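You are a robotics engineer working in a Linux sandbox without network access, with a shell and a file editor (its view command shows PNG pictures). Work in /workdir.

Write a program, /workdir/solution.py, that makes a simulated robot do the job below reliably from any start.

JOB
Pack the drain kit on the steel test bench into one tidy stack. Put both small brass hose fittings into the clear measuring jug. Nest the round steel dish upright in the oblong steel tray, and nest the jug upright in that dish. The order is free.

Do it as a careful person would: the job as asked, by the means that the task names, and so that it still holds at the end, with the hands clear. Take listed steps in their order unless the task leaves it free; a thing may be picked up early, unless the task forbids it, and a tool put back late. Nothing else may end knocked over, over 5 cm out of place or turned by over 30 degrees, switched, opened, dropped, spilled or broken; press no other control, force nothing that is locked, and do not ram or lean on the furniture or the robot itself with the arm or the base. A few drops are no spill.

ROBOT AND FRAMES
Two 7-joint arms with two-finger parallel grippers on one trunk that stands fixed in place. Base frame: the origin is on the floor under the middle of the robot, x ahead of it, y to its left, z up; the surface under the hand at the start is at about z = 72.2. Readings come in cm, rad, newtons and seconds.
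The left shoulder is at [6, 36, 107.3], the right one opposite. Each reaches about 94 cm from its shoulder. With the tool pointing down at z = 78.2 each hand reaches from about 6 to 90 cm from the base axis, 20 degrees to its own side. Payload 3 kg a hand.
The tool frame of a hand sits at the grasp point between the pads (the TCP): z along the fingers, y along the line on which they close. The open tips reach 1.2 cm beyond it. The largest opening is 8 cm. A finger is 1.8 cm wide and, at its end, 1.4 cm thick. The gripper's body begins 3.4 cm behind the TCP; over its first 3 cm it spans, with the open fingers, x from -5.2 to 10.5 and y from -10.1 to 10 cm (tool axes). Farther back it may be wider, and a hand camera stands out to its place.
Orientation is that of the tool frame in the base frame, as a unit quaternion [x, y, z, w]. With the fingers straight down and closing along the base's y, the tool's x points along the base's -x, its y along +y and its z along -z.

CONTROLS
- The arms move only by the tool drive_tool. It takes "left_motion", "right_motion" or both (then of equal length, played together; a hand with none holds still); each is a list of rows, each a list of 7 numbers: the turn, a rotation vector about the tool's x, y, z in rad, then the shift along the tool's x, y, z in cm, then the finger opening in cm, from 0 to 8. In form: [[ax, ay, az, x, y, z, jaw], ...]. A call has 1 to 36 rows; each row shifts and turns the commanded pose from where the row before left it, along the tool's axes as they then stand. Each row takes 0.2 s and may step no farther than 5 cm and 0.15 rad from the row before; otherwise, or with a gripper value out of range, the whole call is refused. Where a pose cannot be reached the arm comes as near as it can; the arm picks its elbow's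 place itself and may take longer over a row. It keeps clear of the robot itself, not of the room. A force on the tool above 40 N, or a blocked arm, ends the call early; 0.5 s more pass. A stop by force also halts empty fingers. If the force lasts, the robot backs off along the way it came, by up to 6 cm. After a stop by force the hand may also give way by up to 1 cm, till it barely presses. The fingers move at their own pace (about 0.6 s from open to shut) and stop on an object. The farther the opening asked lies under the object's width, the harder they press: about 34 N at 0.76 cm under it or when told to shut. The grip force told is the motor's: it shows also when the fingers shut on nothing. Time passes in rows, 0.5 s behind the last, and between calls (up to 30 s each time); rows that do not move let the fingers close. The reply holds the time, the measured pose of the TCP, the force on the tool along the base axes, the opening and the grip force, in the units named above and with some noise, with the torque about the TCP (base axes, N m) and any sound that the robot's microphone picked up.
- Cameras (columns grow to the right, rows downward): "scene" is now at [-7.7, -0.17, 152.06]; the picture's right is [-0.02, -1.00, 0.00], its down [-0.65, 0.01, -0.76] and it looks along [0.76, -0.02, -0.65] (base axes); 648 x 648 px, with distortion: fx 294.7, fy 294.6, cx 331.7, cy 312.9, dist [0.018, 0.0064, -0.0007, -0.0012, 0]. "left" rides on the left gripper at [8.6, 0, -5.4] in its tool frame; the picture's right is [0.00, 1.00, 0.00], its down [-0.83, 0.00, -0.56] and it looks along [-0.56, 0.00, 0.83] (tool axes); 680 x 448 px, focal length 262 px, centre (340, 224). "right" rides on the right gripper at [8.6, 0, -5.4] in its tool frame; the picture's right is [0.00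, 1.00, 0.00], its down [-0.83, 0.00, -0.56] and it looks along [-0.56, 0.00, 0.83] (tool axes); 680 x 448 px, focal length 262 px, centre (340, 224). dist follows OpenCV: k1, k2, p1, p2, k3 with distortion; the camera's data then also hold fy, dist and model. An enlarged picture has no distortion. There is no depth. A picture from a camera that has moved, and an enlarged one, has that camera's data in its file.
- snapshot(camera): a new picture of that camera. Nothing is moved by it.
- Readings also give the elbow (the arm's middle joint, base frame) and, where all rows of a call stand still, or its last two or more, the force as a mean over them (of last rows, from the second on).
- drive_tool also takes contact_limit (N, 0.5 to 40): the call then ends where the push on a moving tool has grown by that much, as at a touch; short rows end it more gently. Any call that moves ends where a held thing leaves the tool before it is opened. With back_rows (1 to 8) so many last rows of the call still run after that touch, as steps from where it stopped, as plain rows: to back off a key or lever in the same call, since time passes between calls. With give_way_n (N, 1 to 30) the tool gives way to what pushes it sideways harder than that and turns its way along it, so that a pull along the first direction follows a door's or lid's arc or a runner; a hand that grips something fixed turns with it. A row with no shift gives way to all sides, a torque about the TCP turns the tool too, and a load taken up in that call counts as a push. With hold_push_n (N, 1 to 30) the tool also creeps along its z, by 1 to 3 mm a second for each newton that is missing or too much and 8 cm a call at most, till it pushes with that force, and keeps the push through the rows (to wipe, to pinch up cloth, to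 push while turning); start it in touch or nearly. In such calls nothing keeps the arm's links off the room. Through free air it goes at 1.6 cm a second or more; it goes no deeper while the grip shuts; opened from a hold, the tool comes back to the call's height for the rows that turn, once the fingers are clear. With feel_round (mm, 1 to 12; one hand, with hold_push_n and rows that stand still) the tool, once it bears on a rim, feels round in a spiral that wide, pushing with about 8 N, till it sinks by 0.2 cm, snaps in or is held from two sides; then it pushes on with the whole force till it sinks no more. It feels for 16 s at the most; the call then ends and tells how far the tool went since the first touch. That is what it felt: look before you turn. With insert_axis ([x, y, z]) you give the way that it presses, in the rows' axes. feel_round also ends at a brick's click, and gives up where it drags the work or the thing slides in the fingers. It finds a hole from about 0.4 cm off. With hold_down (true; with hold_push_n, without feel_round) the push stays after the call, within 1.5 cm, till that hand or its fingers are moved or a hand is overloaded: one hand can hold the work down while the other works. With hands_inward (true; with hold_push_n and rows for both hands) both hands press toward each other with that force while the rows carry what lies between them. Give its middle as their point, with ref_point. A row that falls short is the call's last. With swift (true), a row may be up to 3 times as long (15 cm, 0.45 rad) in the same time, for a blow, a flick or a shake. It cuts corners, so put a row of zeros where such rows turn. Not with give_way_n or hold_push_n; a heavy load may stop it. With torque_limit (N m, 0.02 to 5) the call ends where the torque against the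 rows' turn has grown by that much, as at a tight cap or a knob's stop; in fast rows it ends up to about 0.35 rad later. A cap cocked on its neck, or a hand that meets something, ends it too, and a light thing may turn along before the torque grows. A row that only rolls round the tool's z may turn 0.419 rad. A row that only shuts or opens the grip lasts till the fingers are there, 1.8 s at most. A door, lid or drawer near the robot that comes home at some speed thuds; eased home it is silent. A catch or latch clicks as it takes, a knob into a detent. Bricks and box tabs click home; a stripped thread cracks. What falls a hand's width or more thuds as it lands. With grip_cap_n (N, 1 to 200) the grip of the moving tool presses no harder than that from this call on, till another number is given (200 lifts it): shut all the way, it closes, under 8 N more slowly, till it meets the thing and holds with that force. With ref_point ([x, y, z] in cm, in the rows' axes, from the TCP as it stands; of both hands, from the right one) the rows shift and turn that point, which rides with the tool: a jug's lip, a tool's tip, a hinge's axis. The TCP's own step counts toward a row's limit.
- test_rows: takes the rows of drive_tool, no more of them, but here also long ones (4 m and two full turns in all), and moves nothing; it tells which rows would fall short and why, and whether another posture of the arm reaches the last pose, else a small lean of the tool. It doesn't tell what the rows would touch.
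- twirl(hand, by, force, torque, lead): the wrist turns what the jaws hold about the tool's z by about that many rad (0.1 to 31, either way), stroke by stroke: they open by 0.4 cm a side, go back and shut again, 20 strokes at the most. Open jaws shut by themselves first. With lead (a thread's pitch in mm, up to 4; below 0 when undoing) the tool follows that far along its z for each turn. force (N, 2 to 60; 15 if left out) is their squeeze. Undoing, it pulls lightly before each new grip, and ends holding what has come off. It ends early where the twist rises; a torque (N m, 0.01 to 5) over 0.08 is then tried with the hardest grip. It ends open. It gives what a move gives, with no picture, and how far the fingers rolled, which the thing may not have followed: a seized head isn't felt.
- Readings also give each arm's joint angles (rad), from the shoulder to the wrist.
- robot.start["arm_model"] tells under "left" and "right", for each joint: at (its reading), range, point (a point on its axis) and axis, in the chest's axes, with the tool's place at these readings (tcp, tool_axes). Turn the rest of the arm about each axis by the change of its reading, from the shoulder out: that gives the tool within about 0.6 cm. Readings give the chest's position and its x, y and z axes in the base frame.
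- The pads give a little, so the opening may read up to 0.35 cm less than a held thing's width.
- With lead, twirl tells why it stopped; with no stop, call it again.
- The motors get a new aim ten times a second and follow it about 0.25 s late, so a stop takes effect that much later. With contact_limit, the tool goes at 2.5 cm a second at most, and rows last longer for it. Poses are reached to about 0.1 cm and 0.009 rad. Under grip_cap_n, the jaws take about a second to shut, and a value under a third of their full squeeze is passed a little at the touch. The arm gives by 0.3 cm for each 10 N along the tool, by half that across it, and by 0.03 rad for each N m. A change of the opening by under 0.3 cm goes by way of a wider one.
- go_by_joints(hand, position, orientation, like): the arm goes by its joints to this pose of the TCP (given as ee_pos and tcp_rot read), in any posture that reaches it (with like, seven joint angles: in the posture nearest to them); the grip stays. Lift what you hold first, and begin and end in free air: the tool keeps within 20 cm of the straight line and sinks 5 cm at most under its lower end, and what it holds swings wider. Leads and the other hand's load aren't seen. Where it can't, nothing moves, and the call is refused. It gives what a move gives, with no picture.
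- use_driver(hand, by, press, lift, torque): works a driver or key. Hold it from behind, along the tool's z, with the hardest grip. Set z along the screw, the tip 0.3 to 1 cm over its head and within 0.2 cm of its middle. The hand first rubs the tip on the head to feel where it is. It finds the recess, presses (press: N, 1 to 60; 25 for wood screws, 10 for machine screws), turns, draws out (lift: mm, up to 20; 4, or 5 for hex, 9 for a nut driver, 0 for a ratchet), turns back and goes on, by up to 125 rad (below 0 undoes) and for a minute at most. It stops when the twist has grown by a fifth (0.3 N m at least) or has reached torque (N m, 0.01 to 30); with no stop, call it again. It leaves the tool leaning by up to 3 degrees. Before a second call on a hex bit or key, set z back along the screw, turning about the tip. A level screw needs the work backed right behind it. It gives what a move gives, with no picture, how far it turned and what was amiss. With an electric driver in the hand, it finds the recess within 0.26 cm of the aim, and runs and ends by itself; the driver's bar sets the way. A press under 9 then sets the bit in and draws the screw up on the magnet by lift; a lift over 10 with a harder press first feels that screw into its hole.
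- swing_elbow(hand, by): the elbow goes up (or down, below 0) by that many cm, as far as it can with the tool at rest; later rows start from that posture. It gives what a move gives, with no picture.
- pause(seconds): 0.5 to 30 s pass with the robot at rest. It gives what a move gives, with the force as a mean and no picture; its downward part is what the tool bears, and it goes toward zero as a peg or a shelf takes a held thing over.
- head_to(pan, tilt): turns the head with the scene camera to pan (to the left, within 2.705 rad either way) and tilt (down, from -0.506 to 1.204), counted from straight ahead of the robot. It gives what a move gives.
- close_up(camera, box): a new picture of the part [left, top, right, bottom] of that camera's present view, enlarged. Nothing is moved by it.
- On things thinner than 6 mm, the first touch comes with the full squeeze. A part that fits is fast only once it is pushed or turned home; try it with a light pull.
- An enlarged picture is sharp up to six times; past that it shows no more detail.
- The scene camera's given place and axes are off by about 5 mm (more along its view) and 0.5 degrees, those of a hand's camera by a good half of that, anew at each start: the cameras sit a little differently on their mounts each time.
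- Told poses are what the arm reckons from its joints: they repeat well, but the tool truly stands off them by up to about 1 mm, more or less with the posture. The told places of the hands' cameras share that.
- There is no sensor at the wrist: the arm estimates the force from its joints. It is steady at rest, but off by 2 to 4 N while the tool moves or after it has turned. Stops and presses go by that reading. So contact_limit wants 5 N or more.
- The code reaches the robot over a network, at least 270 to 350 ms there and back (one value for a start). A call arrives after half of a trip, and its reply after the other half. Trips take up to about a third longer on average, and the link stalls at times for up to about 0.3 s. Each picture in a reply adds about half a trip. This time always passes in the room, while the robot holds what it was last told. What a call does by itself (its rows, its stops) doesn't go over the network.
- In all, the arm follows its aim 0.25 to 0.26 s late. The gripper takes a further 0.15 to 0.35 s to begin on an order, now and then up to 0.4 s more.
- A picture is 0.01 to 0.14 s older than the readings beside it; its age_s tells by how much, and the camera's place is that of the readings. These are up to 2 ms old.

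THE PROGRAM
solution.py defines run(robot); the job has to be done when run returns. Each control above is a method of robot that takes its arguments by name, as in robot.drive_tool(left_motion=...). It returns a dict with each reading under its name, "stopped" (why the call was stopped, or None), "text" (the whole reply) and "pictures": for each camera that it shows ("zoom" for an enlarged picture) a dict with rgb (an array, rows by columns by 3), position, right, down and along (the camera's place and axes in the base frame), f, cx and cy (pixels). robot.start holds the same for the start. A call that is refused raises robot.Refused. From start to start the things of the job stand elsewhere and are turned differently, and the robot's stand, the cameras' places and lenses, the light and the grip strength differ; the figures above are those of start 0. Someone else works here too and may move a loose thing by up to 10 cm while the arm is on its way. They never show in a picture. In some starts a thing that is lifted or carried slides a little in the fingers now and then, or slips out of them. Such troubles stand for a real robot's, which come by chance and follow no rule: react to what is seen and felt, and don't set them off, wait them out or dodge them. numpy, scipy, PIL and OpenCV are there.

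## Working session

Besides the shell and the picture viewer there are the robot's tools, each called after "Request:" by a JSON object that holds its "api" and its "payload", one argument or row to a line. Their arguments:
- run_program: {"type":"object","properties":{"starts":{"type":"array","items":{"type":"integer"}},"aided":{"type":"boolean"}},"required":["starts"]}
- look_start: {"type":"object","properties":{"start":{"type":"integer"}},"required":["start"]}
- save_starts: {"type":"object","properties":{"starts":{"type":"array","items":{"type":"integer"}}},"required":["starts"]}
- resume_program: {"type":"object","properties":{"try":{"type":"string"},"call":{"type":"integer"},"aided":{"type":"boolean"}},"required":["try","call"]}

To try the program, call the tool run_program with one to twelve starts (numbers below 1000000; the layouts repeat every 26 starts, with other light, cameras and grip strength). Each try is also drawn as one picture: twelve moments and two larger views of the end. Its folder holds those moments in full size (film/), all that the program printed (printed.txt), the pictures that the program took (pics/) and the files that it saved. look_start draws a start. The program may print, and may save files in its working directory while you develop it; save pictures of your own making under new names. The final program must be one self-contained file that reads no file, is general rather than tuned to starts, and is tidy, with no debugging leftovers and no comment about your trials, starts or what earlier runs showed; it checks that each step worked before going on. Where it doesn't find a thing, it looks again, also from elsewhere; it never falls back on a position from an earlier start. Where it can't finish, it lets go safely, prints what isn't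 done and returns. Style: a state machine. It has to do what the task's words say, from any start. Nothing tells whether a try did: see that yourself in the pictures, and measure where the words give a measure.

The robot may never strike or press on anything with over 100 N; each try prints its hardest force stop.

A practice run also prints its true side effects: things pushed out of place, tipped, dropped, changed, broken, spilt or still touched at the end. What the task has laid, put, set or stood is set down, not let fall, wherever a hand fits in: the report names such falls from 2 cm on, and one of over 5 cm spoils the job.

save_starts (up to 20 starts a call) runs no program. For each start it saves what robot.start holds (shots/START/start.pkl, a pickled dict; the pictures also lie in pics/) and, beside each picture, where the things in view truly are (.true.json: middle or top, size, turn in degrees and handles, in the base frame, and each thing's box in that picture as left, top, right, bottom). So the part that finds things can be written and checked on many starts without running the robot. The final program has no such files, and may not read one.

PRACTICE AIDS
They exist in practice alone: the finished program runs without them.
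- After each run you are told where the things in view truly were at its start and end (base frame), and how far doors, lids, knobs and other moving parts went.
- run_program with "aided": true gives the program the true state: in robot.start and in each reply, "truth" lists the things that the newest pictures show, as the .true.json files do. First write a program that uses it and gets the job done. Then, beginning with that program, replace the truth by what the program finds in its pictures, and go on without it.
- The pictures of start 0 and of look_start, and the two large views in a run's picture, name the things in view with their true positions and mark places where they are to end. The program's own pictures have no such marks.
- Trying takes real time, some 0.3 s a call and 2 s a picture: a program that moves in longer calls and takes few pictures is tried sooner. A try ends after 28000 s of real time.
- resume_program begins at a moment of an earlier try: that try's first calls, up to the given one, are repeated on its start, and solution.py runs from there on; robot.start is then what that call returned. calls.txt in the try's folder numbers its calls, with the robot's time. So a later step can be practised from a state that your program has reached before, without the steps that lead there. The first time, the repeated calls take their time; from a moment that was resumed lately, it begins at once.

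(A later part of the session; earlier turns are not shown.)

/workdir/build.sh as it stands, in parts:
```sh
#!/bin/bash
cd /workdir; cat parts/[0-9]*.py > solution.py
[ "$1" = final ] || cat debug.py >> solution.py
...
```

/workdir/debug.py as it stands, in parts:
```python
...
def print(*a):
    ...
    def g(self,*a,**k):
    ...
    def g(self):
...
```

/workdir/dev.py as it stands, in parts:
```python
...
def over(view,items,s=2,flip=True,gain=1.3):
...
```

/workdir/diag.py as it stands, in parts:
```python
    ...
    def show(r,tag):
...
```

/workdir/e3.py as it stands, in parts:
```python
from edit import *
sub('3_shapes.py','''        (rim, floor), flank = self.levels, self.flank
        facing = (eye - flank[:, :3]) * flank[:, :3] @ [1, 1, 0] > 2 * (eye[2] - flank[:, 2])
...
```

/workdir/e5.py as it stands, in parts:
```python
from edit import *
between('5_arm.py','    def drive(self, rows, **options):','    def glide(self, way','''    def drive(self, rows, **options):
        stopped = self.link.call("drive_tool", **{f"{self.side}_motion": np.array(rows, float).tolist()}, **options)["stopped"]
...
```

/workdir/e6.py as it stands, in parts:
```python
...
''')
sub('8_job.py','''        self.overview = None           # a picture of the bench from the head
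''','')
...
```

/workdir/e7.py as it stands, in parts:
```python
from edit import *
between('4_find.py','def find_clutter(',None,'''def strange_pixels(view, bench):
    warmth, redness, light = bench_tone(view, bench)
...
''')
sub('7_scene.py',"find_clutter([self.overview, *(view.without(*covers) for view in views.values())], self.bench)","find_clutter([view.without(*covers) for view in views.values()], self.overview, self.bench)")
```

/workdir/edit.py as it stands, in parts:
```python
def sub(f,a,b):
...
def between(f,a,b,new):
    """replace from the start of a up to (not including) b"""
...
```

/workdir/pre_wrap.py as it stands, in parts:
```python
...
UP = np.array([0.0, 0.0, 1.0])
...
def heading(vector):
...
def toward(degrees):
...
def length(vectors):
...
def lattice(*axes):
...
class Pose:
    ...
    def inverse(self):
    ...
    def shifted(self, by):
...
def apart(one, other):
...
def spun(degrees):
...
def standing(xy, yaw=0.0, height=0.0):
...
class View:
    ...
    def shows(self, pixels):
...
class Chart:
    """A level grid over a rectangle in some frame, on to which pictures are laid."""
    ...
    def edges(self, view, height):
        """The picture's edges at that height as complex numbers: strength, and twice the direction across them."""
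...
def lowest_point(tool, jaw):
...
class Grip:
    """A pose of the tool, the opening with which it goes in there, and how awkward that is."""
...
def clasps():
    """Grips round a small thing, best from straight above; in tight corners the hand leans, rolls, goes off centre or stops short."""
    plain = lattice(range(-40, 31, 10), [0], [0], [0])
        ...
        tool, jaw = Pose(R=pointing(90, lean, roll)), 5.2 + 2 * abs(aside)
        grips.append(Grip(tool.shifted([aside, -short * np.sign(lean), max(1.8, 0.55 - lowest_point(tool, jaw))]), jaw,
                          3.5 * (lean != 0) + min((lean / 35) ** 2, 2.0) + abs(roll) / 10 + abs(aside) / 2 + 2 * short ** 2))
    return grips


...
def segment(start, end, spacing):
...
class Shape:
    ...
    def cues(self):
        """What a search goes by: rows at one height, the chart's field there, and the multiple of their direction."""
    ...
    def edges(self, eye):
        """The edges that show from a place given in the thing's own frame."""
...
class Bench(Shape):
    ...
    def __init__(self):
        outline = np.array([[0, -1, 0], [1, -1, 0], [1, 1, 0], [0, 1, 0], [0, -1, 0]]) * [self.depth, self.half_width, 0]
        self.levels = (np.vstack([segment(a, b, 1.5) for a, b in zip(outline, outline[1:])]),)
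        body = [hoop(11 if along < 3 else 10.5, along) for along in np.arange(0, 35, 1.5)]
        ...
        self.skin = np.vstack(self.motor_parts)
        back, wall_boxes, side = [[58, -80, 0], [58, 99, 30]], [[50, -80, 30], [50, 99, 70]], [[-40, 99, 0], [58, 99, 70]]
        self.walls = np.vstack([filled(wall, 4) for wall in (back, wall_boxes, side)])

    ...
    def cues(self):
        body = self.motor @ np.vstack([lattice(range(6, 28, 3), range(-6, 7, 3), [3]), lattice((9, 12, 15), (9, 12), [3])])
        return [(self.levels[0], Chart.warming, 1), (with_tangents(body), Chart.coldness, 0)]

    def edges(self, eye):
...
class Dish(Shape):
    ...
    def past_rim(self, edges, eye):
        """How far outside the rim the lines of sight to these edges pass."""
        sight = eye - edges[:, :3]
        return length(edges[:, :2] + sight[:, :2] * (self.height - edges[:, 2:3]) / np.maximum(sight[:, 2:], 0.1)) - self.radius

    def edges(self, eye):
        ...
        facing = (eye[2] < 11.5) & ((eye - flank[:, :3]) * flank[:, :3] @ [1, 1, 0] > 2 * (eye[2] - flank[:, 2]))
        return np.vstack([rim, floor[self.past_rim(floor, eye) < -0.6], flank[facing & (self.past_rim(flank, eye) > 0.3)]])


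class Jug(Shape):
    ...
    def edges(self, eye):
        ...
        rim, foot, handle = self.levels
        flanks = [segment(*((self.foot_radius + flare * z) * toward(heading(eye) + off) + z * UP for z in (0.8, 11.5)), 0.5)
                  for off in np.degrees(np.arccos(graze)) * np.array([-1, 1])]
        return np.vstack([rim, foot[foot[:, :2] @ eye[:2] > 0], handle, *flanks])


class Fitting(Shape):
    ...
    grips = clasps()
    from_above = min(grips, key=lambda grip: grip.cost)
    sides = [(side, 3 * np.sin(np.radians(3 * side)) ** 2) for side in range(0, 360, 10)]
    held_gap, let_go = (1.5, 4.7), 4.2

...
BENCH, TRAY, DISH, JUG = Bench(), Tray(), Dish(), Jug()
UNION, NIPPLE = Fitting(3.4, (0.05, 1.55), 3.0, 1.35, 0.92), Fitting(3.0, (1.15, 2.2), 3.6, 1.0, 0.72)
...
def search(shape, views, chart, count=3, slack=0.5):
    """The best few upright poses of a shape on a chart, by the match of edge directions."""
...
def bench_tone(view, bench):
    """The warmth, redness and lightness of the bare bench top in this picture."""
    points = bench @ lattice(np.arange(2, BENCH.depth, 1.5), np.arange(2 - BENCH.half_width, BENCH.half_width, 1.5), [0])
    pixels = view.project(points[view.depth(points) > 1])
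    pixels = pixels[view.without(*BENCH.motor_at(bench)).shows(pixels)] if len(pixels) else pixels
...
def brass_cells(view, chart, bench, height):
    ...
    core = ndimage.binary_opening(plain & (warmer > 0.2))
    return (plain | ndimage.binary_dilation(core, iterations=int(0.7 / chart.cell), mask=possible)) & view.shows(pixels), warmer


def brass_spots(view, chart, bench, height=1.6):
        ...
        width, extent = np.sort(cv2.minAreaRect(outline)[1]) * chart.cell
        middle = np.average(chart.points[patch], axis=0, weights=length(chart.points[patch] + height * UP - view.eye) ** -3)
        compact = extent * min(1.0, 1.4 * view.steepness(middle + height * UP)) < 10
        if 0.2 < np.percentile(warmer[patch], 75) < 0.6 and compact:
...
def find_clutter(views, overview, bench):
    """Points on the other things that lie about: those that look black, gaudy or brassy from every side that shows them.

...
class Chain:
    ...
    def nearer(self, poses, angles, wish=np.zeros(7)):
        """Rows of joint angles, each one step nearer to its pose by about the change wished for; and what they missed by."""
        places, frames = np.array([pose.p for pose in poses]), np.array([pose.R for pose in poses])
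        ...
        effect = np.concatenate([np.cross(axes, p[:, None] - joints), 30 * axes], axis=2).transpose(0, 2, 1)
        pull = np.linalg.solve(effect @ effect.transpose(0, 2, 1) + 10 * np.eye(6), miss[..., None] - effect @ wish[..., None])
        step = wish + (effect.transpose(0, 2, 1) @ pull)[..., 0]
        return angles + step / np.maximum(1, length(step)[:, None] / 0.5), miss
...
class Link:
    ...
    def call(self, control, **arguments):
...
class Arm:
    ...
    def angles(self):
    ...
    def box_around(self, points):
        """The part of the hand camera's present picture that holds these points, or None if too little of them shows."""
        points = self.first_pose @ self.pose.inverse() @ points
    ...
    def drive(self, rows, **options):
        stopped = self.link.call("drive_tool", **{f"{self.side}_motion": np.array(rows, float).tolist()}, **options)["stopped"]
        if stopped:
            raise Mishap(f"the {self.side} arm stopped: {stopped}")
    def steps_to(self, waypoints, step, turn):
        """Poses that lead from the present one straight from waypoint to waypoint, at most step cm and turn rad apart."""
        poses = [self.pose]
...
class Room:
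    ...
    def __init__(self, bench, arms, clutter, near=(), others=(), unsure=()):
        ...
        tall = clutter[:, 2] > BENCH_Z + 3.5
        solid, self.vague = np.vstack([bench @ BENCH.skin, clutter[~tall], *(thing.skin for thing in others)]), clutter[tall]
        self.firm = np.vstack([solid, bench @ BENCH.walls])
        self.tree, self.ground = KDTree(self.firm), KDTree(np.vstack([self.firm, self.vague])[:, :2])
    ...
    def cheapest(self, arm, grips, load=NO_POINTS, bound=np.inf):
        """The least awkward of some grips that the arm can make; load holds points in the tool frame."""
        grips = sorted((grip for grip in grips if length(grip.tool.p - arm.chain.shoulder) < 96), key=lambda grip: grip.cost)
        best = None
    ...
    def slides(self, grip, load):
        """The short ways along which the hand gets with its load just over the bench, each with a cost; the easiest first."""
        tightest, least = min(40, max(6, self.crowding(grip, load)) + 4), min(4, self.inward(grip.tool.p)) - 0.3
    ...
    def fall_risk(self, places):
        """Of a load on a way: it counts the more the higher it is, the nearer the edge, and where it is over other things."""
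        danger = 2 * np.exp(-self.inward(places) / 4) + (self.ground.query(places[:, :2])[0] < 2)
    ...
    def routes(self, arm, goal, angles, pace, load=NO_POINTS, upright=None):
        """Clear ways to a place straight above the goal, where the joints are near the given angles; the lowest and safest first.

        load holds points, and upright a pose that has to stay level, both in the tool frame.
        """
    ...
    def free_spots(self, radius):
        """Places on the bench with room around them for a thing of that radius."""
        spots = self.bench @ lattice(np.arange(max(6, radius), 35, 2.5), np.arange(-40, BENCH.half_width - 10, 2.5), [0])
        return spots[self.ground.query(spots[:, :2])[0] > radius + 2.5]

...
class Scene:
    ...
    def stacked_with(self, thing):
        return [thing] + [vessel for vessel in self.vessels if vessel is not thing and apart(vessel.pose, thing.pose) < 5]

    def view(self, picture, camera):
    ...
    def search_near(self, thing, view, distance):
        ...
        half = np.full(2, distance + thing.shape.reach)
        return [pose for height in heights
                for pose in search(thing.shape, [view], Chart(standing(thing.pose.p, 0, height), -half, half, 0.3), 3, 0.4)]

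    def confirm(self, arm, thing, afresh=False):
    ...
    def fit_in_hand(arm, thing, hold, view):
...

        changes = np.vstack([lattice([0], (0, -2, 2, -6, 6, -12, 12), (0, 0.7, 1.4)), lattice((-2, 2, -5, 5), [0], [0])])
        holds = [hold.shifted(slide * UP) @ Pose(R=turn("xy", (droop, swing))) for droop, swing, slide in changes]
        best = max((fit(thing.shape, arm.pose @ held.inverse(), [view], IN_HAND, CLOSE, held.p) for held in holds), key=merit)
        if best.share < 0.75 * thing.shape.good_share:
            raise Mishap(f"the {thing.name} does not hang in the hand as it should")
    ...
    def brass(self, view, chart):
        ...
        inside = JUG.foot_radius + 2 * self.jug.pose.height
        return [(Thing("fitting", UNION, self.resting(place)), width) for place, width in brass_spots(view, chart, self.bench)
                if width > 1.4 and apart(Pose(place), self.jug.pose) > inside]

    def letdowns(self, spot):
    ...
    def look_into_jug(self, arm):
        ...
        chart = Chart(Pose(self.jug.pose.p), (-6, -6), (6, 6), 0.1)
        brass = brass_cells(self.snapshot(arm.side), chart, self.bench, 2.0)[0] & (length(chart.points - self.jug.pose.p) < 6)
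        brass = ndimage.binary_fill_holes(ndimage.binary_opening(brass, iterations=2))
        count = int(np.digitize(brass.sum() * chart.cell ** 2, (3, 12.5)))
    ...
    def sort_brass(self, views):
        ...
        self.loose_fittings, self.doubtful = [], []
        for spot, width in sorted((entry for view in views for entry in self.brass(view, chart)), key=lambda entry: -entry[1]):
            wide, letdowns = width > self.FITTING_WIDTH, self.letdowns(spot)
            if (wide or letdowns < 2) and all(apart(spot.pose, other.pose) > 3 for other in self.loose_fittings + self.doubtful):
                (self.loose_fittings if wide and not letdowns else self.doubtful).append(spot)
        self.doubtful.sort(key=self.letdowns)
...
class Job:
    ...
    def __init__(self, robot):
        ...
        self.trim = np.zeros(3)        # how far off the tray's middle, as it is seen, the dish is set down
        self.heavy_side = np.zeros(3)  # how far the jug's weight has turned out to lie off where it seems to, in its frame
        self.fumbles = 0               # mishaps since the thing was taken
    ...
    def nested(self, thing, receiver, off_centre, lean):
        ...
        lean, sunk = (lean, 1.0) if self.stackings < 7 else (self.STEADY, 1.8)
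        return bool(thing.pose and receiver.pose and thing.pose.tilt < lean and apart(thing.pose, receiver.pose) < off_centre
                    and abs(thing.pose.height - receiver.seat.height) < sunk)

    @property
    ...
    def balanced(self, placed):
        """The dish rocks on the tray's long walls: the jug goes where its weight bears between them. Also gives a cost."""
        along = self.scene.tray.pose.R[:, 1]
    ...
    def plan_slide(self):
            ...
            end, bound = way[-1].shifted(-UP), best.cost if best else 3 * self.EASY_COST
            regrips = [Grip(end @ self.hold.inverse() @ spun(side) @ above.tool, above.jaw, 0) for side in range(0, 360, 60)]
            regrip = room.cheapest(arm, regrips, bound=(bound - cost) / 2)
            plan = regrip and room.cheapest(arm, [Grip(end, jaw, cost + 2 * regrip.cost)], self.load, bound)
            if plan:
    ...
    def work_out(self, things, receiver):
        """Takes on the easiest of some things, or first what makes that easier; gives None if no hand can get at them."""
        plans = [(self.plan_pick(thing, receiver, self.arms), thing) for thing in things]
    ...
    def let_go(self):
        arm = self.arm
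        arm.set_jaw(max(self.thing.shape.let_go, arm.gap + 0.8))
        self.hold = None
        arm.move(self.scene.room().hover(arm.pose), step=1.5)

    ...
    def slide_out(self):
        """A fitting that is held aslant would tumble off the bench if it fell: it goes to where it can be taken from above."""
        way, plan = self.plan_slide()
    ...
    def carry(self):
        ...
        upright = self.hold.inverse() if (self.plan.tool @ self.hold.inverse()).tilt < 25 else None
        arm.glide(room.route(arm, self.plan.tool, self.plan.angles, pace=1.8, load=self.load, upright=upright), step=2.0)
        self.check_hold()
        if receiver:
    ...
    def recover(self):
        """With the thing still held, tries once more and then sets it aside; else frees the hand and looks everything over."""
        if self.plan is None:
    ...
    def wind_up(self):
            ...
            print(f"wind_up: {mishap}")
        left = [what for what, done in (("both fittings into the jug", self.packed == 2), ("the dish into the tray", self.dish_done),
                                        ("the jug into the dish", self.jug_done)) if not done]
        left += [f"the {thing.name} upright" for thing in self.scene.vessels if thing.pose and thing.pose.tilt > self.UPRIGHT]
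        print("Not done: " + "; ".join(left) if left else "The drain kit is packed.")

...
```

```bash
cd /workdir; cat > e8.py <<'E'
from edit import *
f='3_shapes.py'
sub(f,'''"""Grips round a small thing, best from straight above; in tight corners the hand leans, rolls, goes off centre or stops short."""''',
'''"""Grips round a small thing, best from straight above.

    In tight corners the hand leans, rolls, goes off centre or stops short.
    """''')
sub(f,'''        grips.append(Grip(tool.shifted([aside, -short * np.sign(lean), max(1.8, 0.55 - lowest_point(tool, jaw))]), jaw,
                          3.5 * (lean != 0) + min((lean / 35) ** 2, 2.0) + abs(roll) / 10 + abs(aside) / 2 + 2 * short ** 2))
''','''        place = [aside, -short * np.sign(lean), max(1.8, 0.55 - lowest_point(tool, jaw))]
        cost = 3.5 * (lean != 0) + min((lean / 35) ** 2, 2.0) + abs(roll) / 10 + abs(aside) / 2 + 2 * short ** 2
        grips.append(Grip(tool.shifted(place), jaw, cost))
''')
sub(f,'''        outline = np.array([[0, -1, 0], [1, -1, 0], [1, 1, 0], [0, 1, 0], [0, -1, 0]]) * [self.depth, self.half_width, 0]
''','''        outline = lattice((0, self.depth), (-self.half_width, self.half_width), [0])[[0, 2, 3, 1, 0]]
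''')
sub(f,'''        back, wall_boxes, side = [[58, -80, 0], [58, 99, 30]], [[50, -80, 30], [50, 99, 70]], [[-40, 99, 0], [58, 99, 70]]
''','''        back, side = [[58, -80, 0], [58, 99, 30]], [[-40, 99, 0], [58, 99, 70]]
        wall_boxes = [[50, -80, 30], [50, 99, 70]]
''')
sub(f,'''        body = self.motor @ np.vstack([lattice(range(6, 28, 3), range(-6, 7, 3), [3]), lattice((9, 12, 15), (9, 12), [3])])
''','''        body = self.motor @ np.vstack([lattice(range(6, 28, 3), range(-6, 7, 3), [3]),
                                       lattice((9, 12, 15), (9, 12), [3])])
''')
sub(f,'''        return length(edges[:, :2] + sight[:, :2] * (self.height - edges[:, 2:3]) / np.maximum(sight[:, 2:], 0.1)) - self.radius
''','''        crossing = edges[:, :2] + sight[:, :2] * (self.height - edges[:, 2:3]) / np.maximum(sight[:, 2:], 0.1)
        return length(crossing) - self.radius
''')
sub(f,'''floor[self.past_rim(floor, eye) < -0.6], flank[facing''','''floor[self.past_rim(floor, eye) < -0.6],
                          flank[facing''')
sub(f,'''        flanks = [segment(*((self.foot_radius + flare * z) * toward(heading(eye) + off) + z * UP for z in (0.8, 11.5)), 0.5)
                  for off in np.degrees(np.arccos(graze)) * np.array([-1, 1])]
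''','''        sides = [toward(heading(eye) + sign * np.degrees(np.arccos(graze))) for sign in (-1, 1)]
        flanks = [segment(*((self.foot_radius + flare * z) * side + z * UP for z in (0.8, 11.5)), 0.5)
                  for side in sides]
''')
f='4_find.py'
sub(f,'''np.arange(2, BENCH.depth, 1.5), np.arange(2 - BENCH.half_width''','''np.arange(2, BENCH.depth, 1.5),
                             np.arange(2 - BENCH.half_width''')
sub(f,'''    return (plain | ndimage.binary_dilation(core, iterations=int(0.7 / chart.cell), mask=possible)) & view.shows(pixels), warmer
''','''    joined = ndimage.binary_dilation(core, iterations=int(0.7 / chart.cell), mask=possible)
    return (plain | joined) & view.shows(pixels), warmer
''')
sub(f,'''        middle = np.average(chart.points[patch], axis=0, weights=length(chart.points[patch] + height * UP - view.eye) ** -3)
''','''        points = chart.points[patch]
        middle = np.average(points, axis=0, weights=length(points + height * UP - view.eye) ** -3)
''')
sub(f,'''those that look black, gaudy or brassy from every side that shows them.''','''those that look black, gaudy or brassy from every side.''')
f='5_arm.py'
sub(f,'''"""Rows of joint angles, each one step nearer to its pose by about the change wished for; and what they missed by."""''','''"""Rows of joint angles, each a step nearer to its pose by about the change wished for; and their misses."""''')
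sub(f,'''10 * np.eye(6), miss[..., None]''','''10 * np.eye(6),
                               miss[..., None]''')
sub(f,'''or None if too little of them shows."""''','''or None if they hardly show."""''')
sub(f,'''        stopped = self.link.call("drive_tool", **{f"{self.side}_motion": np.array(rows, float).tolist()}, **options)["stopped"]
''','''        motion = {f"{self.side}_motion": np.array(rows, float).tolist()}
        stopped = self.link.call("drive_tool", **motion, **options)["stopped"]
''')
sub(f,'''"""Poses that lead from the present one straight from waypoint to waypoint, at most step cm and turn rad apart."""''','''"""Poses from the present one straight on to each waypoint, at most step cm and turn rad apart."""''')
f='6_room.py'
sub(f,'''        solid, self.vague = np.vstack([bench @ BENCH.skin, clutter[~tall], *(thing.skin for thing in others)]), clutter[tall]
''','''        solid = np.vstack([bench @ BENCH.skin, clutter[~tall], *(thing.skin for thing in others)])
        self.vague = clutter[tall]
''')
sub(f,'''< 96), key=lambda grip: grip.cost)''','''< 96),
                       key=lambda grip: grip.cost)''')
sub(f,'''"""The short ways along which the hand gets with its load just over the bench, each with a cost; the easiest first."""''','''"""The short ways that the hand can take with its load just over the bench, each with a cost; easiest first."""''')
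sub(f,'''"""Of a load on a way: it counts the more the higher it is, the nearer the edge, and where it is over other things."""''','''"""Of a load on a way: it grows with the height, near the edge, and over other things."""''')
sub(f,'''"""Clear ways to a place straight above the goal, where the joints are near the given angles; the lowest and safest first.

        load holds points, and upright a pose that has to stay level, both in the tool frame.''','''"""Clear ways to a place straight above the goal, the lowest and safest first.

        The joints end near the given angles. In the tool frame, load holds points and upright a pose that stays level.''')
sub(f,'''35, 2.5), np.arange(-40''','''35, 2.5),
                                     np.arange(-40''')
f='7_scene.py'
sub(f,'''        return [thing] + [vessel for vessel in self.vessels if vessel is not thing and apart(vessel.pose, thing.pose) < 5]
''','''        return [thing] + [other for other in self.vessels if other is not thing and apart(other.pose, thing.pose) < 5]
''')
sub(f,'''        return [pose for height in heights
                for pose in search(thing.shape, [view], Chart(standing(thing.pose.p, 0, height), -half, half, 0.3), 3, 0.4)]
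''','''        charts = [Chart(standing(thing.pose.p, 0, height), -half, half, 0.3) for height in heights]
        return [pose for chart in charts for pose in search(thing.shape, [view], chart, 3, 0.4)]
''')
sub(f,'''(0, 0.7, 1.4)), lattice((-2''','''(0, 0.7, 1.4)),
                             lattice((-2''')
sub(f,'''for held in holds), key=merit)''','''for held in holds),
                   key=merit)''')
sub(f,'''self.resting(place)), width) for place, width in brass_spots(view, chart, self.bench)
''','''self.resting(place)), width)
                for place, width in brass_spots(view, chart, self.bench)
''')
sub(f,'''        brass = brass_cells(self.snapshot(arm.side), chart, self.bench, 2.0)[0] & (length(chart.points - self.jug.pose.p) < 6)
''','''        inside = length(chart.points - self.jug.pose.p) < 6
        brass = brass_cells(self.snapshot(arm.side), chart, self.bench, 2.0)[0] & inside
''')
sub(f,'''        for spot, width in sorted((entry for view in views for entry in self.brass(view, chart)), key=lambda entry: -entry[1]):
            wide, letdowns = width > self.FITTING_WIDTH, self.letdowns(spot)
            if (wide or letdowns < 2) and all(apart(spot.pose, other.pose) > 3 for other in self.loose_fittings + self.doubtful):
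''','''        spots = [entry for view in views for entry in self.brass(view, chart)]
        for spot, width in sorted(spots, key=lambda entry: -entry[1]):
            wide, letdowns = width > self.FITTING_WIDTH, self.letdowns(spot)
            new = all(apart(spot.pose, other.pose) > 3 for other in self.loose_fittings + self.doubtful)
            if new and (wide or letdowns < 2):
''')
f='8_job.py'
sub(f,"# how far the jug's weight has turned out to lie off where it seems to, in its frame","# how far the jug's weight has proved to lie off its seeming place, in its frame")
sub(f,'''thing.pose.tilt < lean and apart(thing.pose, receiver.pose) < off_centre
''','''thing.pose.tilt < lean
                    and apart(thing.pose, receiver.pose) < off_centre
''')
sub(f,'''"""The dish rocks on the tray's long walls: the jug goes where its weight bears between them. Also gives a cost."""''','''"""Where the jug's weight bears between the tray's long walls, on which the dish would rock; and a cost."""''')
sub(f,'''            regrips = [Grip(end @ self.hold.inverse() @ spun(side) @ above.tool, above.jaw, 0) for side in range(0, 360, 60)]
''','''            regrips = [Grip(end @ self.hold.inverse() @ spun(side) @ above.tool, above.jaw, 0)
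                       for side in range(0, 360, 60)]
''')
sub(f,'''gives None if no hand can get at them."""''','''gives None if no hand gets there."""''')
sub(f,'''"""A fitting that is held aslant would tumble off the bench if it fell: it goes to where it can be taken from above."""''','''"""Held aslant, a fitting would tumble far if it fell: it first goes to where it can be taken from above."""''')
sub(f,'''        arm = self.arm
        clear = self.scene.room(without=[self.thing]).drawn_back(arm.pose, 4) if self.has_fitting else arm.pose.shifted(4 * UP)
        arm.move(clear, step=1.0)
''','''        arm, room = self.arm, self.scene.room(without=[self.thing])
        arm.move(room.drawn_back(arm.pose, 4) if self.has_fitting else arm.pose.shifted(4 * UP), step=1.0)
''')
sub(f,'''        arm.glide(room.route(arm, self.plan.tool, self.plan.angles, pace=1.8, load=self.load, upright=upright), step=2.0)
''','''        way = room.route(arm, self.plan.tool, self.plan.angles, pace=1.8, load=self.load, upright=upright)
        arm.glide(way, step=2.0)
''')
sub(f,'''"""With the thing still held, tries once more and then sets it aside; else frees the hand and looks everything over."""''','''"""With the thing still held, tries once more and then sets it aside; else frees the hand and looks anew."""''')
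between(f,'        left = [what for what, done in','        print("Not done','''        goals = {"both fittings into the jug": self.packed >= 2, "the dish into the tray": self.dish_done,
                 "the jug into the dish": self.jug_done}
        left = [goal for goal, done in goals.items() if not done]
        left += [f"the {thing.name} upright" for thing in self.scene.vessels
                 if thing.pose and thing.pose.tilt > self.UPRIGHT]
''')
E
python e8.py; ./build.sh final; awk 'length>120{print FILENAME":"FNR":"length}' parts/*.py; python - <<'E'
import numpy as np, importlib.util
def ld(f):
    sp=importlib.util.spec_from_file_location(f[:-3],f); m=importlib.util.module_from_spec(sp); import sys; sys.modules[f[:-3]]=m; sp.loader.exec_module(m); return m
a,b=ld('pre_wrap.py'),ld('solution.py')
eq=np.allclose; eye=np.array([20.,-12,25])
print(eq(a.BENCH.levels[0],b.BENCH.levels[0]),eq(a.BENCH.walls,b.BENCH.walls),eq(a.JUG.edges(eye),b.JUG.edges(eye)),eq(a.DISH.edges(eye*[1,1,.4]),b.DISH.edges(eye*[1,1,.4])),
 all(eq(g.tool.p,h.tool.p) and eq(g.cost,h.cost) for g,h in zip(a.UNION.grips,b.UNION.grips)),eq(a.BENCH.cues()[1][0],b.BENCH.cues()[1][0]))
E
grep -n "truth\|open(\|pickle" solution.py; tail -22 solution.py
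```

```text
1821 solution.py
True True True True True True
            self.arm.move(self.arm.pose.shifted((1 - self.arm.pose.height) * UP), step=0.5, contact_limit=8)

    def wind_up(self):
        """Lets go safely, takes the hands away and tells what is not done."""
        try:
            if self.hold:
                self.put_down_here()
                self.let_go()
            for arm in self.arms:
                self.park(arm)
        except Mishap as mishap:
            print(f"wind_up: {mishap}")
        goals = {"both fittings into the jug": self.packed >= 2, "the dish into the tray": self.dish_done,
                 "the jug into the dish": self.jug_done}
        left = [goal for goal, done in goals.items() if not done]
        left += [f"the {thing.name} upright" for thing in self.scene.vessels
                 if thing.pose and thing.pose.tilt > self.UPRIGHT]
        print("Not done: " + "; ".join(left) if left else "The drain kit is packed.")


def run(robot):
    Job(robot).run()
```

Request:
{"api": "run_program", "payload": {
  "starts": [104,105,106,107,108,109,110,111,112,113,114,115],
  "aided": false
}}

```text
start 104: the program ran to its end; ended at 372 s after 160 calls; force stops 0; side effects: none; picture: runs/042_start104/film.png
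truly, at the start (base frame, cm): brass hose nipple middle [58.5, -46.9, 73.9], turned -159.0 degrees; jug top [57.0, -8.8, 72.6], turned -86.0 degrees; brass hose union middle [60.6, 14.2, 73.7], turned 102.0 degrees; steel parts dish middle [80.8, 35.2, 74.3], turned 6.0 degrees; drip tray top [83.9, 17.3, 72.6], turned 89.0 degrees; measuring jug middle [57.1, -10.3, 79.4], turned -86.0 degrees; parts dish top [80.8, 35.2, 73.6], turned 6.0 degrees
truly, at the end (base frame, cm): brass hose nipple middle [83.7, 20.2, 77.9], turned 54.0 degrees; jug top [84.1, 17.3, 76.3], turned -82.0 degrees; brass hose union middle [83.7, 15.7, 77.8], turned 76.0 degrees; steel parts dish middle [84.0, 17.4, 76.6], turned 3.0 degrees; drip tray top [83.9, 17.3, 72.6], turned 89.0 degrees; measuring jug middle [84.3, 15.8, 83.2], turned -82.0 degrees; parts dish top [84.0, 17.4, 75.9], turned 3.0 degrees
truly, parts that move: motor shaft turns from 0 (shut) to 360 (open) degrees: 0 at the start, 0 to 0 on the way, 0 at the end; drive isolator turns from 0 (shut) to 90 (open) degrees: 0 at the start, 0 to 0 on the way, 0 at the end
the right hand takes the fitting to the jug
the right hand takes the fitting to the jug
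the right hand takes the fitting to the jug
carry: the right arm stopped: stopped in row 16 (right hand): the held thing left the tool; the commanded pose is now the measured one
the right hand takes the fitting to the jug
the left hand takes the dish to the tray
the left hand takes the jug to the dish
The drain kit is packed.

start 105: the program ran to its end; ended at 684 s after 285 calls; force stops 0; side effects: none; picture: runs/042_start105/film.png
truly, at the start (base frame, cm): brass hose nipple middle [69.0, -39.7, 73.9], turned -22.0 degrees; jug top [67.0, -25.5, 72.6], turned -90.0 degrees; brass hose union middle [64.9, -5.2, 73.7], turned 141.0 degrees; steel parts dish middle [82.3, 13.0, 74.3], turned 83.0 degrees; drip tray top [80.0, -8.5, 72.6], turned -90.0 degrees; measuring jug middle [67.0, -27.0, 79.4], turned -90.0 degrees; parts dish top [82.3, 13.0, 73.6], turned 83.0 degrees
truly, at the end (base frame, cm): brass hose nipple middle [77.8, -8.9, 78.0], turned 18.0 degrees; jug top [79.7, -8.4, 76.3], turned -175.0 degrees; brass hose union middle [81.3, -7.8, 77.8], turned 42.0 degrees; steel parts dish middle [80.0, -8.4, 76.6], turned 171.0 degrees; measuring jug middle [78.0, -8.5, 83.1], turned -175.0 degrees; parts dish top [80.1, -8.4, 75.9], turned 171.0 degrees
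truly, parts that move: motor shaft turns from 0 (shut) to 360 (open) degrees: 0 at the start, 0 to 0 on the way, 0 at the end; drive isolator turns from 0 (shut) to 90 (open) degrees: 0 at the start, 0 to 0 on the way, 0 at the end
the right hand takes the fitting to the jug
carry: the right arm stopped: stopped in row 1 (right hand): the held thing left the tool; the commanded pose is now the measured one
the right hand takes the fitting to the jug
lift: the right arm stopped: stopped in row 4 (right hand): the held thing left the tool; the commanded pose is now the measured one
the right hand takes the fitting to the jug
carry: the right arm stopped: stopped in row 20 (right hand): the held thing left the tool; the commanded pose is now the measured one
the right hand takes the fitting to the jug
the right hand takes the jug to the side
the right hand takes the fitting to the jug
the right hand takes the fitting to the jug
carry: the right arm stopped: stopped in row 10 (right hand): the held thing left the tool; the commanded pose is now the measured one
the right hand takes the fitting to the jug
the left hand takes the dish to the tray
the right hand takes the jug to the dish
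The drain kit is packed.

start 106: the program ran to its end; ended at 687 s after 309 calls; force stops 0; side effects: none; picture: runs/042_start106/film.png
truly, at the start (base frame, cm): brass hose nipple middle [66.0, -37.1, 73.9], turned -134.0 degrees; jug top [67.2, -7.2, 72.6], turned 177.0 degrees; brass hose union middle [62.7, 14.7, 73.7], turned 87.0 degrees; steel parts dish middle [66.9, 31.7, 74.3], turned -16.0 degrees; drip tray top [91.5, 21.9, 72.6], turned 175.0 degrees; measuring jug middle [65.7, -7.1, 79.4], turned 177.0 degrees; parts dish top [66.9, 31.7, 73.6], turned -16.0 degrees; motor shaft middle [67.8, -39.4, 83.5], turned to 0.0 degrees (shut 0.0, open 360.0); black spray gun middle [85.3, -9.7, 73.8], turned -80.0 degrees
truly, at the end (base frame, cm): brass hose nipple middle [91.3, 19.4, 77.7], turned -102.0 degrees; jug top [91.5, 22.0, 76.3], turned -142.0 degrees; brass hose union middle [92.3, 23.1, 78.0], turned -103.0 degrees; steel parts dish middle [91.6, 22.0, 76.6], turned 152.0 degrees; drip tray top [91.5, 21.9, 72.6], turned 175.0 degrees; measuring jug middle [90.2, 20.2, 83.0], turned -142.0 degrees; parts dish top [91.6, 22.1, 75.9], turned 152.0 degrees
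truly, parts that move: motor shaft turns from 0 (shut) to 360 (open) degrees: 0 at the start, 0 to 0 on the way, 0 at the end; drive isolator turns from 0 (shut) to 90 (open) degrees: 0 at the start, 0 to 0 on the way, 0 at the end
the left hand takes the fitting to the jug
carry: the left arm stopped: stopped in row 19 (left hand): the held thing left the tool; the commanded pose is now the measured one
the left hand takes the fitting to the jug
lift: the left arm stopped: stopped in row 10 (left hand): the held thing left the tool; the commanded pose is now the measured one
the left hand takes the fitting to the jug
carry: the left arm stopped: stopped in row 21 (left hand): the held thing left the tool; the commanded pose is now the measured one
the left hand takes the fitting to the jug
the left hand takes the fitting to the jug
the right hand takes the fitting to the jug
the right hand takes the fitting to the jug
the left hand takes the dish to the tray
the left hand takes the jug to the dish
the left hand takes the jug to the dish
the left hand takes the jug to the dish
The drain kit is packed.

start 107: the program ran to its end; ended at 465 s after 222 calls; force stops 0; side effects: none; picture: runs/042_start107/film.png
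truly, at the start (base frame, cm): brass hose nipple middle [42.2, -37.0, 73.9], turned 112.0 degrees; jug top [33.7, -11.1, 72.6], turned -120.0 degrees; brass hose union middle [33.8, 7.3, 73.7], turned -125.0 degrees; steel parts dish middle [36.9, 34.5, 74.3], turned 110.0 degrees; drip tray top [58.7, 34.8, 72.6], turned 85.0 degrees; measuring jug middle [33.0, -12.4, 79.4], turned -120.0 degrees; parts dish top [36.9, 34.5, 73.6], turned 110.0 degrees; drive isolator middle [78.6, -11.1, 120.9], turned to 0.0 degrees (shut 0.0, open 90.0); black spray gun middle [55.3, -6.8, 73.8], turned -80.0 degrees; black filter housing middle [72.0, -1.5, 76.6], turned -90.0 degrees; steel drip tray middle [58.7, 34.8, 73.9], turned 85.0 degrees
truly, at the end (base frame, cm): brass hose nipple middle [60.2, 36.3, 78.0], turned 47.0 degrees; jug top [59.0, 34.9, 76.3], turned 175.0 degrees; brass hose union middle [57.1, 34.7, 77.8], turned 126.0 degrees; steel parts dish middle [58.7, 34.9, 76.6], turned 98.0 degrees; drip tray top [58.7, 34.8, 72.6], turned 85.0 degrees; measuring jug middle [57.4, 35.0, 83.1], turned 175.0 degrees; parts dish top [58.7, 34.9, 75.9], turned 98.0 degrees; motor shaft middle [37.8, -59.4, 83.5], turned to 0.0 degrees (shut 0.0, open 360.0)
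truly, parts that move: drive isolator turns from 0 (shut) to 90 (open) degrees: 0 at the start, 0 to 0 on the way, 0 at the end; motor shaft turns from 0 (shut) to 360 (open) degrees: 0 at the start, 0 to 0 on the way, 0 at the end; speed dial of the drive turns from 0 (shut) to 240 (open) degrees: 0 at the start, 0 to 0 on the way, 0 at the end
the left hand takes the fitting to the jug
the left hand takes the jug to the side
the right hand takes the fitting to the jug
carry: the right arm finds no way there
carry: the right arm finds no way there
the left hand takes the fitting to the jug
the right hand takes the dish to the tray
the left hand takes the jug to the dish
The drain kit is packed.

start 108: the program ran to its end; ended at 422 s after 172 calls; force stops 0; side effects: none; picture: runs/042_start108/film.png
truly, at the start (base frame, cm): brass hose nipple middle [71.0, -39.3, 73.9], turned -87.0 degrees; jug top [62.3, -27.2, 72.6], turned 86.0 degrees; brass hose union middle [62.0, -4.8, 73.7], turned -90.0 degrees; steel parts dish middle [86.8, 26.9, 74.3], turned -5.0 degrees; drip tray top [90.4, 3.3, 72.6], turned 51.0 degrees; measuring jug middle [62.4, -25.8, 79.4], turned 86.0 degrees; parts dish top [86.8, 26.9, 73.6], turned -5.0 degrees; motor shaft middle [67.8, -54.4, 83.5], turned to 0.0 degrees (shut 0.0, open 360.0)
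truly, at the end (base frame, cm): brass hose nipple middle [92.5, 0.5, 77.7], turned 93.0 degrees; jug top [90.9, 3.3, 76.3], turned 19.0 degrees; brass hose union middle [88.9, 1.4, 77.9], turned 116.0 degrees; steel parts dish middle [90.6, 3.2, 76.6], turned -38.0 degrees; drip tray top [90.5, 3.3, 72.6], turned 51.0 degrees; measuring jug middle [93.0, 3.2, 83.0], turned 19.0 degrees; parts dish top [90.5, 3.3, 75.9], turned -38.0 degrees
truly, parts that move: motor shaft turns from 0 (shut) to 360 (open) degrees: 0 at the start, 0 to 0 on the way, 0 at the end; drive isolator turns from 0 (shut) to 90 (open) degrees: 0 at the start, 0 to 0 on the way, 0 at the end
the right hand takes the fitting to the jug
the right hand takes the jug to the side
the right hand takes the fitting to the jug
slide_out: the right arm stopped: stopped in row 17 (right hand): the held thing left the tool; the commanded pose is now the measured one
the right hand takes the fitting to the jug
the left hand takes the dish to the tray
the left hand takes the jug to the dish
choose: no hand can get at the vessel that comes next
The drain kit is packed.

start 109: the program ran to its end; ended at 2115 s after 973 calls; force stops 0; side effects: none; picture: runs/042_start109/film.png
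truly, at the start (base frame, cm): brass hose nipple middle [57.5, -26.4, 73.9], turned 133.0 degrees; jug top [57.0, -4.3, 72.6], turned -90.0 degrees; brass hose union middle [50.6, 14.9, 73.7], turned 129.0 degrees; steel parts dish middle [81.3, 39.2, 74.3], turned -55.0 degrees; drip tray top [65.5, 14.0, 72.6], turned 73.0 degrees; measuring jug middle [57.0, -5.8, 79.4], turned -90.0 degrees; parts dish top [81.3, 39.2, 73.6], turned -55.0 degrees; motor shaft middle [57.8, -39.4, 83.5], turned to 0.0 degrees (shut 0.0, open 360.0); black spray gun middle [75.3, -10.9, 73.8], turned -80.0 degrees
truly, at the end (base frame, cm): brass hose nipple middle [57.5, -26.4, 73.9], turned 133.0 degrees; jug top [53.6, -1.6, 72.6], turned 30.0 degrees; brass hose union middle [55.3, -3.5, 74.1], turned 113.0 degrees; steel parts dish middle [81.3, 39.2, 74.3], turned -55.0 degrees; drip tray top [65.5, 14.0, 72.6], turned 73.0 degrees; measuring jug middle [54.9, -0.9, 79.4], turned 30.0 degrees; parts dish top [81.3, 39.2, 73.6], turned -55.0 degrees
truly, parts that move: motor shaft turns from 0 (shut) to 360 (open) degrees: 0 at the start, 0 to 0 on the way, 0 at the end; drive isolator turns from 0 (shut) to 90 (open) degrees: 0 at the start, 0 to 0 on the way, 0 at the end
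the right hand takes the fitting to the jug
the right hand takes the jug to the side
the right hand takes the jug to the side
the right hand takes the jug to the side
the right hand takes the jug to the side
the right hand takes the jug to the side
the right hand takes the jug to the side
the right hand takes the jug to the side
the right hand takes the jug to the side
the right hand takes the jug to the side
the left hand takes the jug to the side
the left hand takes the jug to the side
the right hand takes the jug to the side
the right hand takes the jug to the side
the right hand takes the jug to the side
the right hand takes the jug to the side
the right hand takes the jug to the side
the right hand takes the jug to the side
the right hand takes the jug to the side
lift: the jug is not in the fingers
the right hand takes the jug to the side
the left hand takes the jug to the side
the left hand takes the jug to the side
the left hand takes the jug to the side
the left hand takes the jug to the side
the left hand takes the jug to the side
the left hand takes the jug to the side
the left hand takes the jug to the side
the right hand takes the jug to the side
the left hand takes the jug to the side
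the left hand takes the jug to the side
the left hand takes the jug to the side
the left hand takes the jug to the side
the left hand takes the jug to the side
the left hand takes the jug to the side
the left hand takes the jug to the side
Not done: both fittings into the jug; the dish into the tray; the jug into the dish

start 110: the program ran to its end; ended at 411 s after 170 calls; force stops 0; side effects: none; picture: runs/042_start110/film.png
truly, at the start (base frame, cm): brass hose nipple middle [67.3, -35.3, 73.9], turned 43.0 degrees; jug top [51.9, -10.6, 72.6], turned -90.0 degrees; brass hose union middle [52.4, 15.0, 73.7], turned 179.0 degrees; steel parts dish middle [57.7, 31.2, 74.3], turned -59.0 degrees; drip tray top [81.6, 16.3, 72.6], turned 46.0 degrees; measuring jug middle [51.9, -12.1, 79.4], turned -90.0 degrees; parts dish top [57.7, 31.2, 73.6], turned -59.0 degrees; drive isolator middle [98.6, -11.1, 120.9], turned to 0.0 degrees (shut 0.0, open 90.0); black spray gun middle [75.3, -14.7, 73.8], turned -80.0 degrees
truly, at the end (base frame, cm): brass hose nipple middle [79.9, 16.0, 78.0], turned 141.0 degrees; jug top [81.5, 16.2, 76.3], turned -161.0 degrees; brass hose union middle [83.3, 16.3, 77.8], turned 129.0 degrees; steel parts dish middle [81.7, 16.4, 76.6], turned 151.0 degrees; drip tray top [81.6, 16.3, 72.6], turned 46.0 degrees; measuring jug middle [80.1, 15.7, 83.1], turned -161.0 degrees; parts dish top [81.7, 16.4, 75.9], turned 151.0 degrees
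truly, parts that move: drive isolator turns from 0 (shut) to 90 (open) degrees: 0 at the start, 0 to 0 on the way, 0 at the end; motor shaft turns from 0 (shut) to 360 (open) degrees: 0 at the start, 0 to 0 on the way, 0 at the end
the right hand takes the fitting to the jug
the right hand takes the jug to the side
the right hand takes the fitting to the jug
the right hand takes the fitting to the jug
the left hand takes the dish to the tray
the left hand takes the jug to the dish
The drain kit is packed.

start 111: the program ran to its end; ended at 359 s after 153 calls; force stops 0; side effects: none; picture: runs/042_start111/film.png
truly, at the start (base frame, cm): brass hose nipple middle [56.3, -24.6, 73.9], turned 149.0 degrees; jug top [58.5, -12.7, 72.6], turned 88.0 degrees; brass hose union middle [59.6, 5.0, 73.7], turned 29.0 degrees; steel parts dish middle [75.2, 33.2, 74.3], turned -30.0 degrees; drip tray top [78.4, 5.0, 72.6], turned 103.0 degrees; measuring jug middle [58.6, -11.3, 79.4], turned 88.0 degrees; parts dish top [75.2, 33.2, 73.6], turned -30.0 degrees
truly, at the end (base frame, cm): brass hose nipple middle [80.9, 4.4, 78.0], turned 75.0 degrees; jug top [78.3, 4.0, 76.3], turned 14.0 degrees; brass hose union middle [76.8, 3.5, 77.8], turned -44.0 degrees; steel parts dish middle [78.6, 4.1, 76.6], turned -73.0 degrees; drip tray top [78.5, 4.1, 72.6], turned 101.0 degrees; measuring jug middle [79.8, 4.4, 83.2], turned 14.0 degrees; parts dish top [78.6, 4.1, 75.9], turned -73.0 degrees
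truly, parts that move: motor shaft turns from 0 (shut) to 360 (open) degrees: 0 at the start, 0 to 0 on the way, 0 at the end; drive isolator turns from 0 (shut) to 90 (open) degrees: 0 at the start, 0 to 0 on the way, 0 at the end
the left hand takes the fitting to the jug
the right hand takes the fitting to the jug
the left hand takes the dish to the tray
the right hand takes the dish to the tray
the left hand takes the jug to the dish
The drain kit is packed.

start 112: the program ran to its end; ended at 348 s after 147 calls; force stops 0; side effects: none; picture: runs/042_start112/film.png
truly, at the start (base frame, cm): brass hose nipple middle [47.5, -46.1, 73.9], turned -98.0 degrees; jug top [52.3, -19.5, 72.6], turned -101.0 degrees; brass hose union middle [67.0, -5.7, 73.7], turned 65.0 degrees; steel parts dish middle [52.2, 8.4, 74.3], turned 170.0 degrees; drip tray top [83.9, 0.0, 72.6], turned 133.0 degrees; measuring jug middle [52.0, -20.9, 79.4], turned -101.0 degrees; parts dish top [52.2, 8.4, 73.6], turned 170.0 degrees; motor shaft middle [57.8, -59.4, 83.5], turned to 0.0 degrees (shut 0.0, open 360.0)
truly, at the end (base frame, cm): brass hose nipple middle [82.9, 0.8, 78.1], turned -86.0 degrees; jug top [84.5, 0.2, 76.3], turned 130.0 degrees; brass hose union middle [85.5, -1.8, 77.8], turned -8.0 degrees; steel parts dish middle [84.0, 0.1, 76.6], turned 149.0 degrees; drip tray top [83.9, 0.0, 72.6], turned 133.0 degrees; measuring jug middle [83.5, 1.3, 83.2], turned 130.0 degrees; parts dish top [84.0, 0.1, 75.9], turned 149.0 degrees
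truly, parts that move: motor shaft turns from 0 (shut) to 360 (open) degrees: 0 at the start, 0 to 0 on the way, 0 at the end; drive isolator turns from 0 (shut) to 90 (open) degrees: 0 at the start, 0 to 0 on the way, 0 at the end
the right hand takes the fitting to the jug
the right hand takes the fitting to the jug
the right hand takes the fitting to the jug
the right hand takes the fitting to the jug
the right hand takes the dish to the tray
the right hand takes the jug to the dish
The drain kit is packed.

start 113: the program ran to its end; ended at 272 s after 112 calls; force stops 0; side effects: none; picture: runs/042_start113/film.png
truly, at the start (base frame, cm): brass hose nipple middle [55.3, -36.4, 73.9], turned -104.0 degrees; jug top [57.4, -1.2, 72.6], turned -35.0 degrees; brass hose union middle [60.0, 19.9, 73.7], turned -145.0 degrees; steel parts dish middle [58.6, 42.3, 74.3], turned 34.0 degrees; drip tray top [84.1, 28.0, 72.6], turned -13.0 degrees; measuring jug middle [58.6, -2.0, 79.4], turned -35.0 degrees; parts dish top [58.6, 42.3, 73.6], turned 34.0 degrees
truly, at the end (base frame, cm): brass hose nipple middle [85.6, 30.6, 77.8], turned -118.0 degrees; jug top [84.4, 27.9, 76.3], turned -49.0 degrees; brass hose union middle [84.2, 26.3, 77.8], turned -158.0 degrees; steel parts dish middle [84.2, 28.0, 76.6], turned -81.0 degrees; drip tray top [84.2, 28.0, 72.6], turned -13.0 degrees; measuring jug middle [85.3, 26.8, 83.2], turned -49.0 degrees; parts dish top [84.2, 28.0, 75.9], turned -81.0 degrees
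truly, parts that move: motor shaft turns from 0 (shut) to 360 (open) degrees: 0 at the start, 0 to 0 on the way, 0 at the end; drive isolator turns from 0 (shut) to 90 (open) degrees: 0 at the start, 0 to 0 on the way, 0 at the end
the left hand takes the fitting to the jug
the right hand takes the fitting to the jug
the left hand takes the dish to the tray
the left hand takes the jug to the dish
The drain kit is packed.

start 114: the program ran to its end; ended at 259 s after 111 calls; force stops 0; side effects: none; picture: runs/042_start114/film.png
truly, at the start (base frame, cm): brass hose nipple middle [53.5, -46.8, 73.9], turned 111.0 degrees; jug top [60.2, -10.8, 72.6], turned 93.0 degrees; brass hose union middle [62.6, 8.8, 73.7], turned 167.0 degrees; steel parts dish middle [64.7, 42.2, 74.3], turned -37.0 degrees; drip tray top [83.1, 14.1, 72.6], turned -67.0 degrees; measuring jug middle [60.1, -9.4, 79.4], turned 93.0 degrees; parts dish top [64.7, 42.2, 73.6], turned -37.0 degrees; motor shaft middle [62.8, -49.4, 83.5], turned to 0.0 degrees (shut 0.0, open 360.0); black spray gun middle [80.3, -17.1, 73.8], turned -80.0 degrees
truly, at the end (base frame, cm): brass hose nipple middle [84.2, 15.1, 78.0], turned 177.0 degrees; jug top [82.9, 13.9, 76.3], turned 48.0 degrees; brass hose union middle [82.4, 12.1, 77.8], turned 137.0 degrees; steel parts dish middle [83.1, 14.1, 76.6], turned -169.0 degrees; drip tray top [83.1, 14.1, 72.6], turned -67.0 degrees; measuring jug middle [84.0, 15.0, 83.1], turned 48.0 degrees; parts dish top [83.1, 14.1, 75.9], turned -169.0 degrees
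truly, parts that move: motor shaft turns from 0 (shut) to 360 (open) degrees: 0 at the start, 0 to 0 on the way, 0 at the end; drive isolator turns from 0 (shut) to 90 (open) degrees: 0 at the start, 0 to 0 on the way, 0 at the end
the left hand takes the fitting to the jug
the right hand takes the fitting to the jug
the left hand takes the dish to the tray
the left hand takes the jug to the dish
The drain kit is packed.

start 115: the program ran to its end; ended at 279 s after 112 calls; force stops 0; side effects: none; picture: runs/042_start115/film.png
truly, at the start (base frame, cm): brass hose nipple middle [53.3, -34.8, 73.9], turned -86.0 degrees; jug top [56.8, -16.5, 72.6], turned 14.0 degrees; brass hose union middle [73.9, 15.9, 73.7], turned 51.0 degrees; steel parts dish middle [57.0, 25.3, 74.3], turned -7.0 degrees; drip tray top [88.3, 15.8, 72.6], turned 16.0 degrees; measuring jug middle [58.2, -16.2, 79.4], turned 14.0 degrees; parts dish top [57.0, 25.3, 73.6], turned -7.0 degrees
truly, at the end (base frame, cm): brass hose nipple middle [86.9, 17.3, 77.8], turned -138.0 degrees; jug top [88.7, 15.9, 76.3], turned 75.0 degrees; brass hose union middle [89.9, 14.3, 77.9], turned -173.0 degrees; steel parts dish middle [88.4, 15.8, 76.6], turned 152.0 degrees; drip tray top [88.4, 15.8, 72.6], turned 16.0 degrees; measuring jug middle [89.1, 17.4, 83.2], turned 75.0 degrees; parts dish top [88.4, 15.8, 75.9], turned 152.0 degrees
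truly, parts that move: motor shaft turns from 0 (shut) to 360 (open) degrees: 0 at the start, 0 to 0 on the way, 0 at the end; drive isolator turns from 0 (shut) to 90 (open) degrees: 0 at the start, 0 to 0 on the way, 0 at the end
the left hand takes the fitting to the jug
the right hand takes the fitting to the jug
the left hand takes the dish to the tray
the left hand takes the jug to the dish
The drain kit is packed.
```

```bash
cd /workdir; python - <<'E'
import cv2,glob,numpy as np
ims=[]
for s in (106,108):
    F=sorted([f for f in glob.glob(f'runs/042_start{s}/pics/*.png')],key=lambda f:int(f.split('/')[-1].split('_')[0]))
    print([f.split('/')[-1] for f in F[-14:]])
    im=cv2.imread(f'runs/042_start{s}/film.png'); 
    pick=[F[-1],F[-2],F[-8]] 
    ims.append(np.hstack([cv2.resize(cv2.imread(f),(500,420)) for f in pick]))
cv2.imwrite('v/a.png',np.vstack(ims))
E
```

```text
['288_zoom.png', '292_zoom.png', '296_zoom.png', '297_zoom.png', '311_zoom.png', '312_zoom.png', '316_zoom.png', '317_left.png', '319_zoom.png', '323_zoom.png', '326_zoom.png', '327_zoom.png', '342_zoom.png', '343_zoom.png']
['161_zoom.png', '164_zoom.png', '165_left.png', '170_zoom.png', '174_zoom.png', '178_zoom.png', '179_zoom.png', '187_zoom.png', '188_zoom.png', '197_left.png', '198_right.png', '199_zoom.png', '200_zoom.png', '202_zoom.png']
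```

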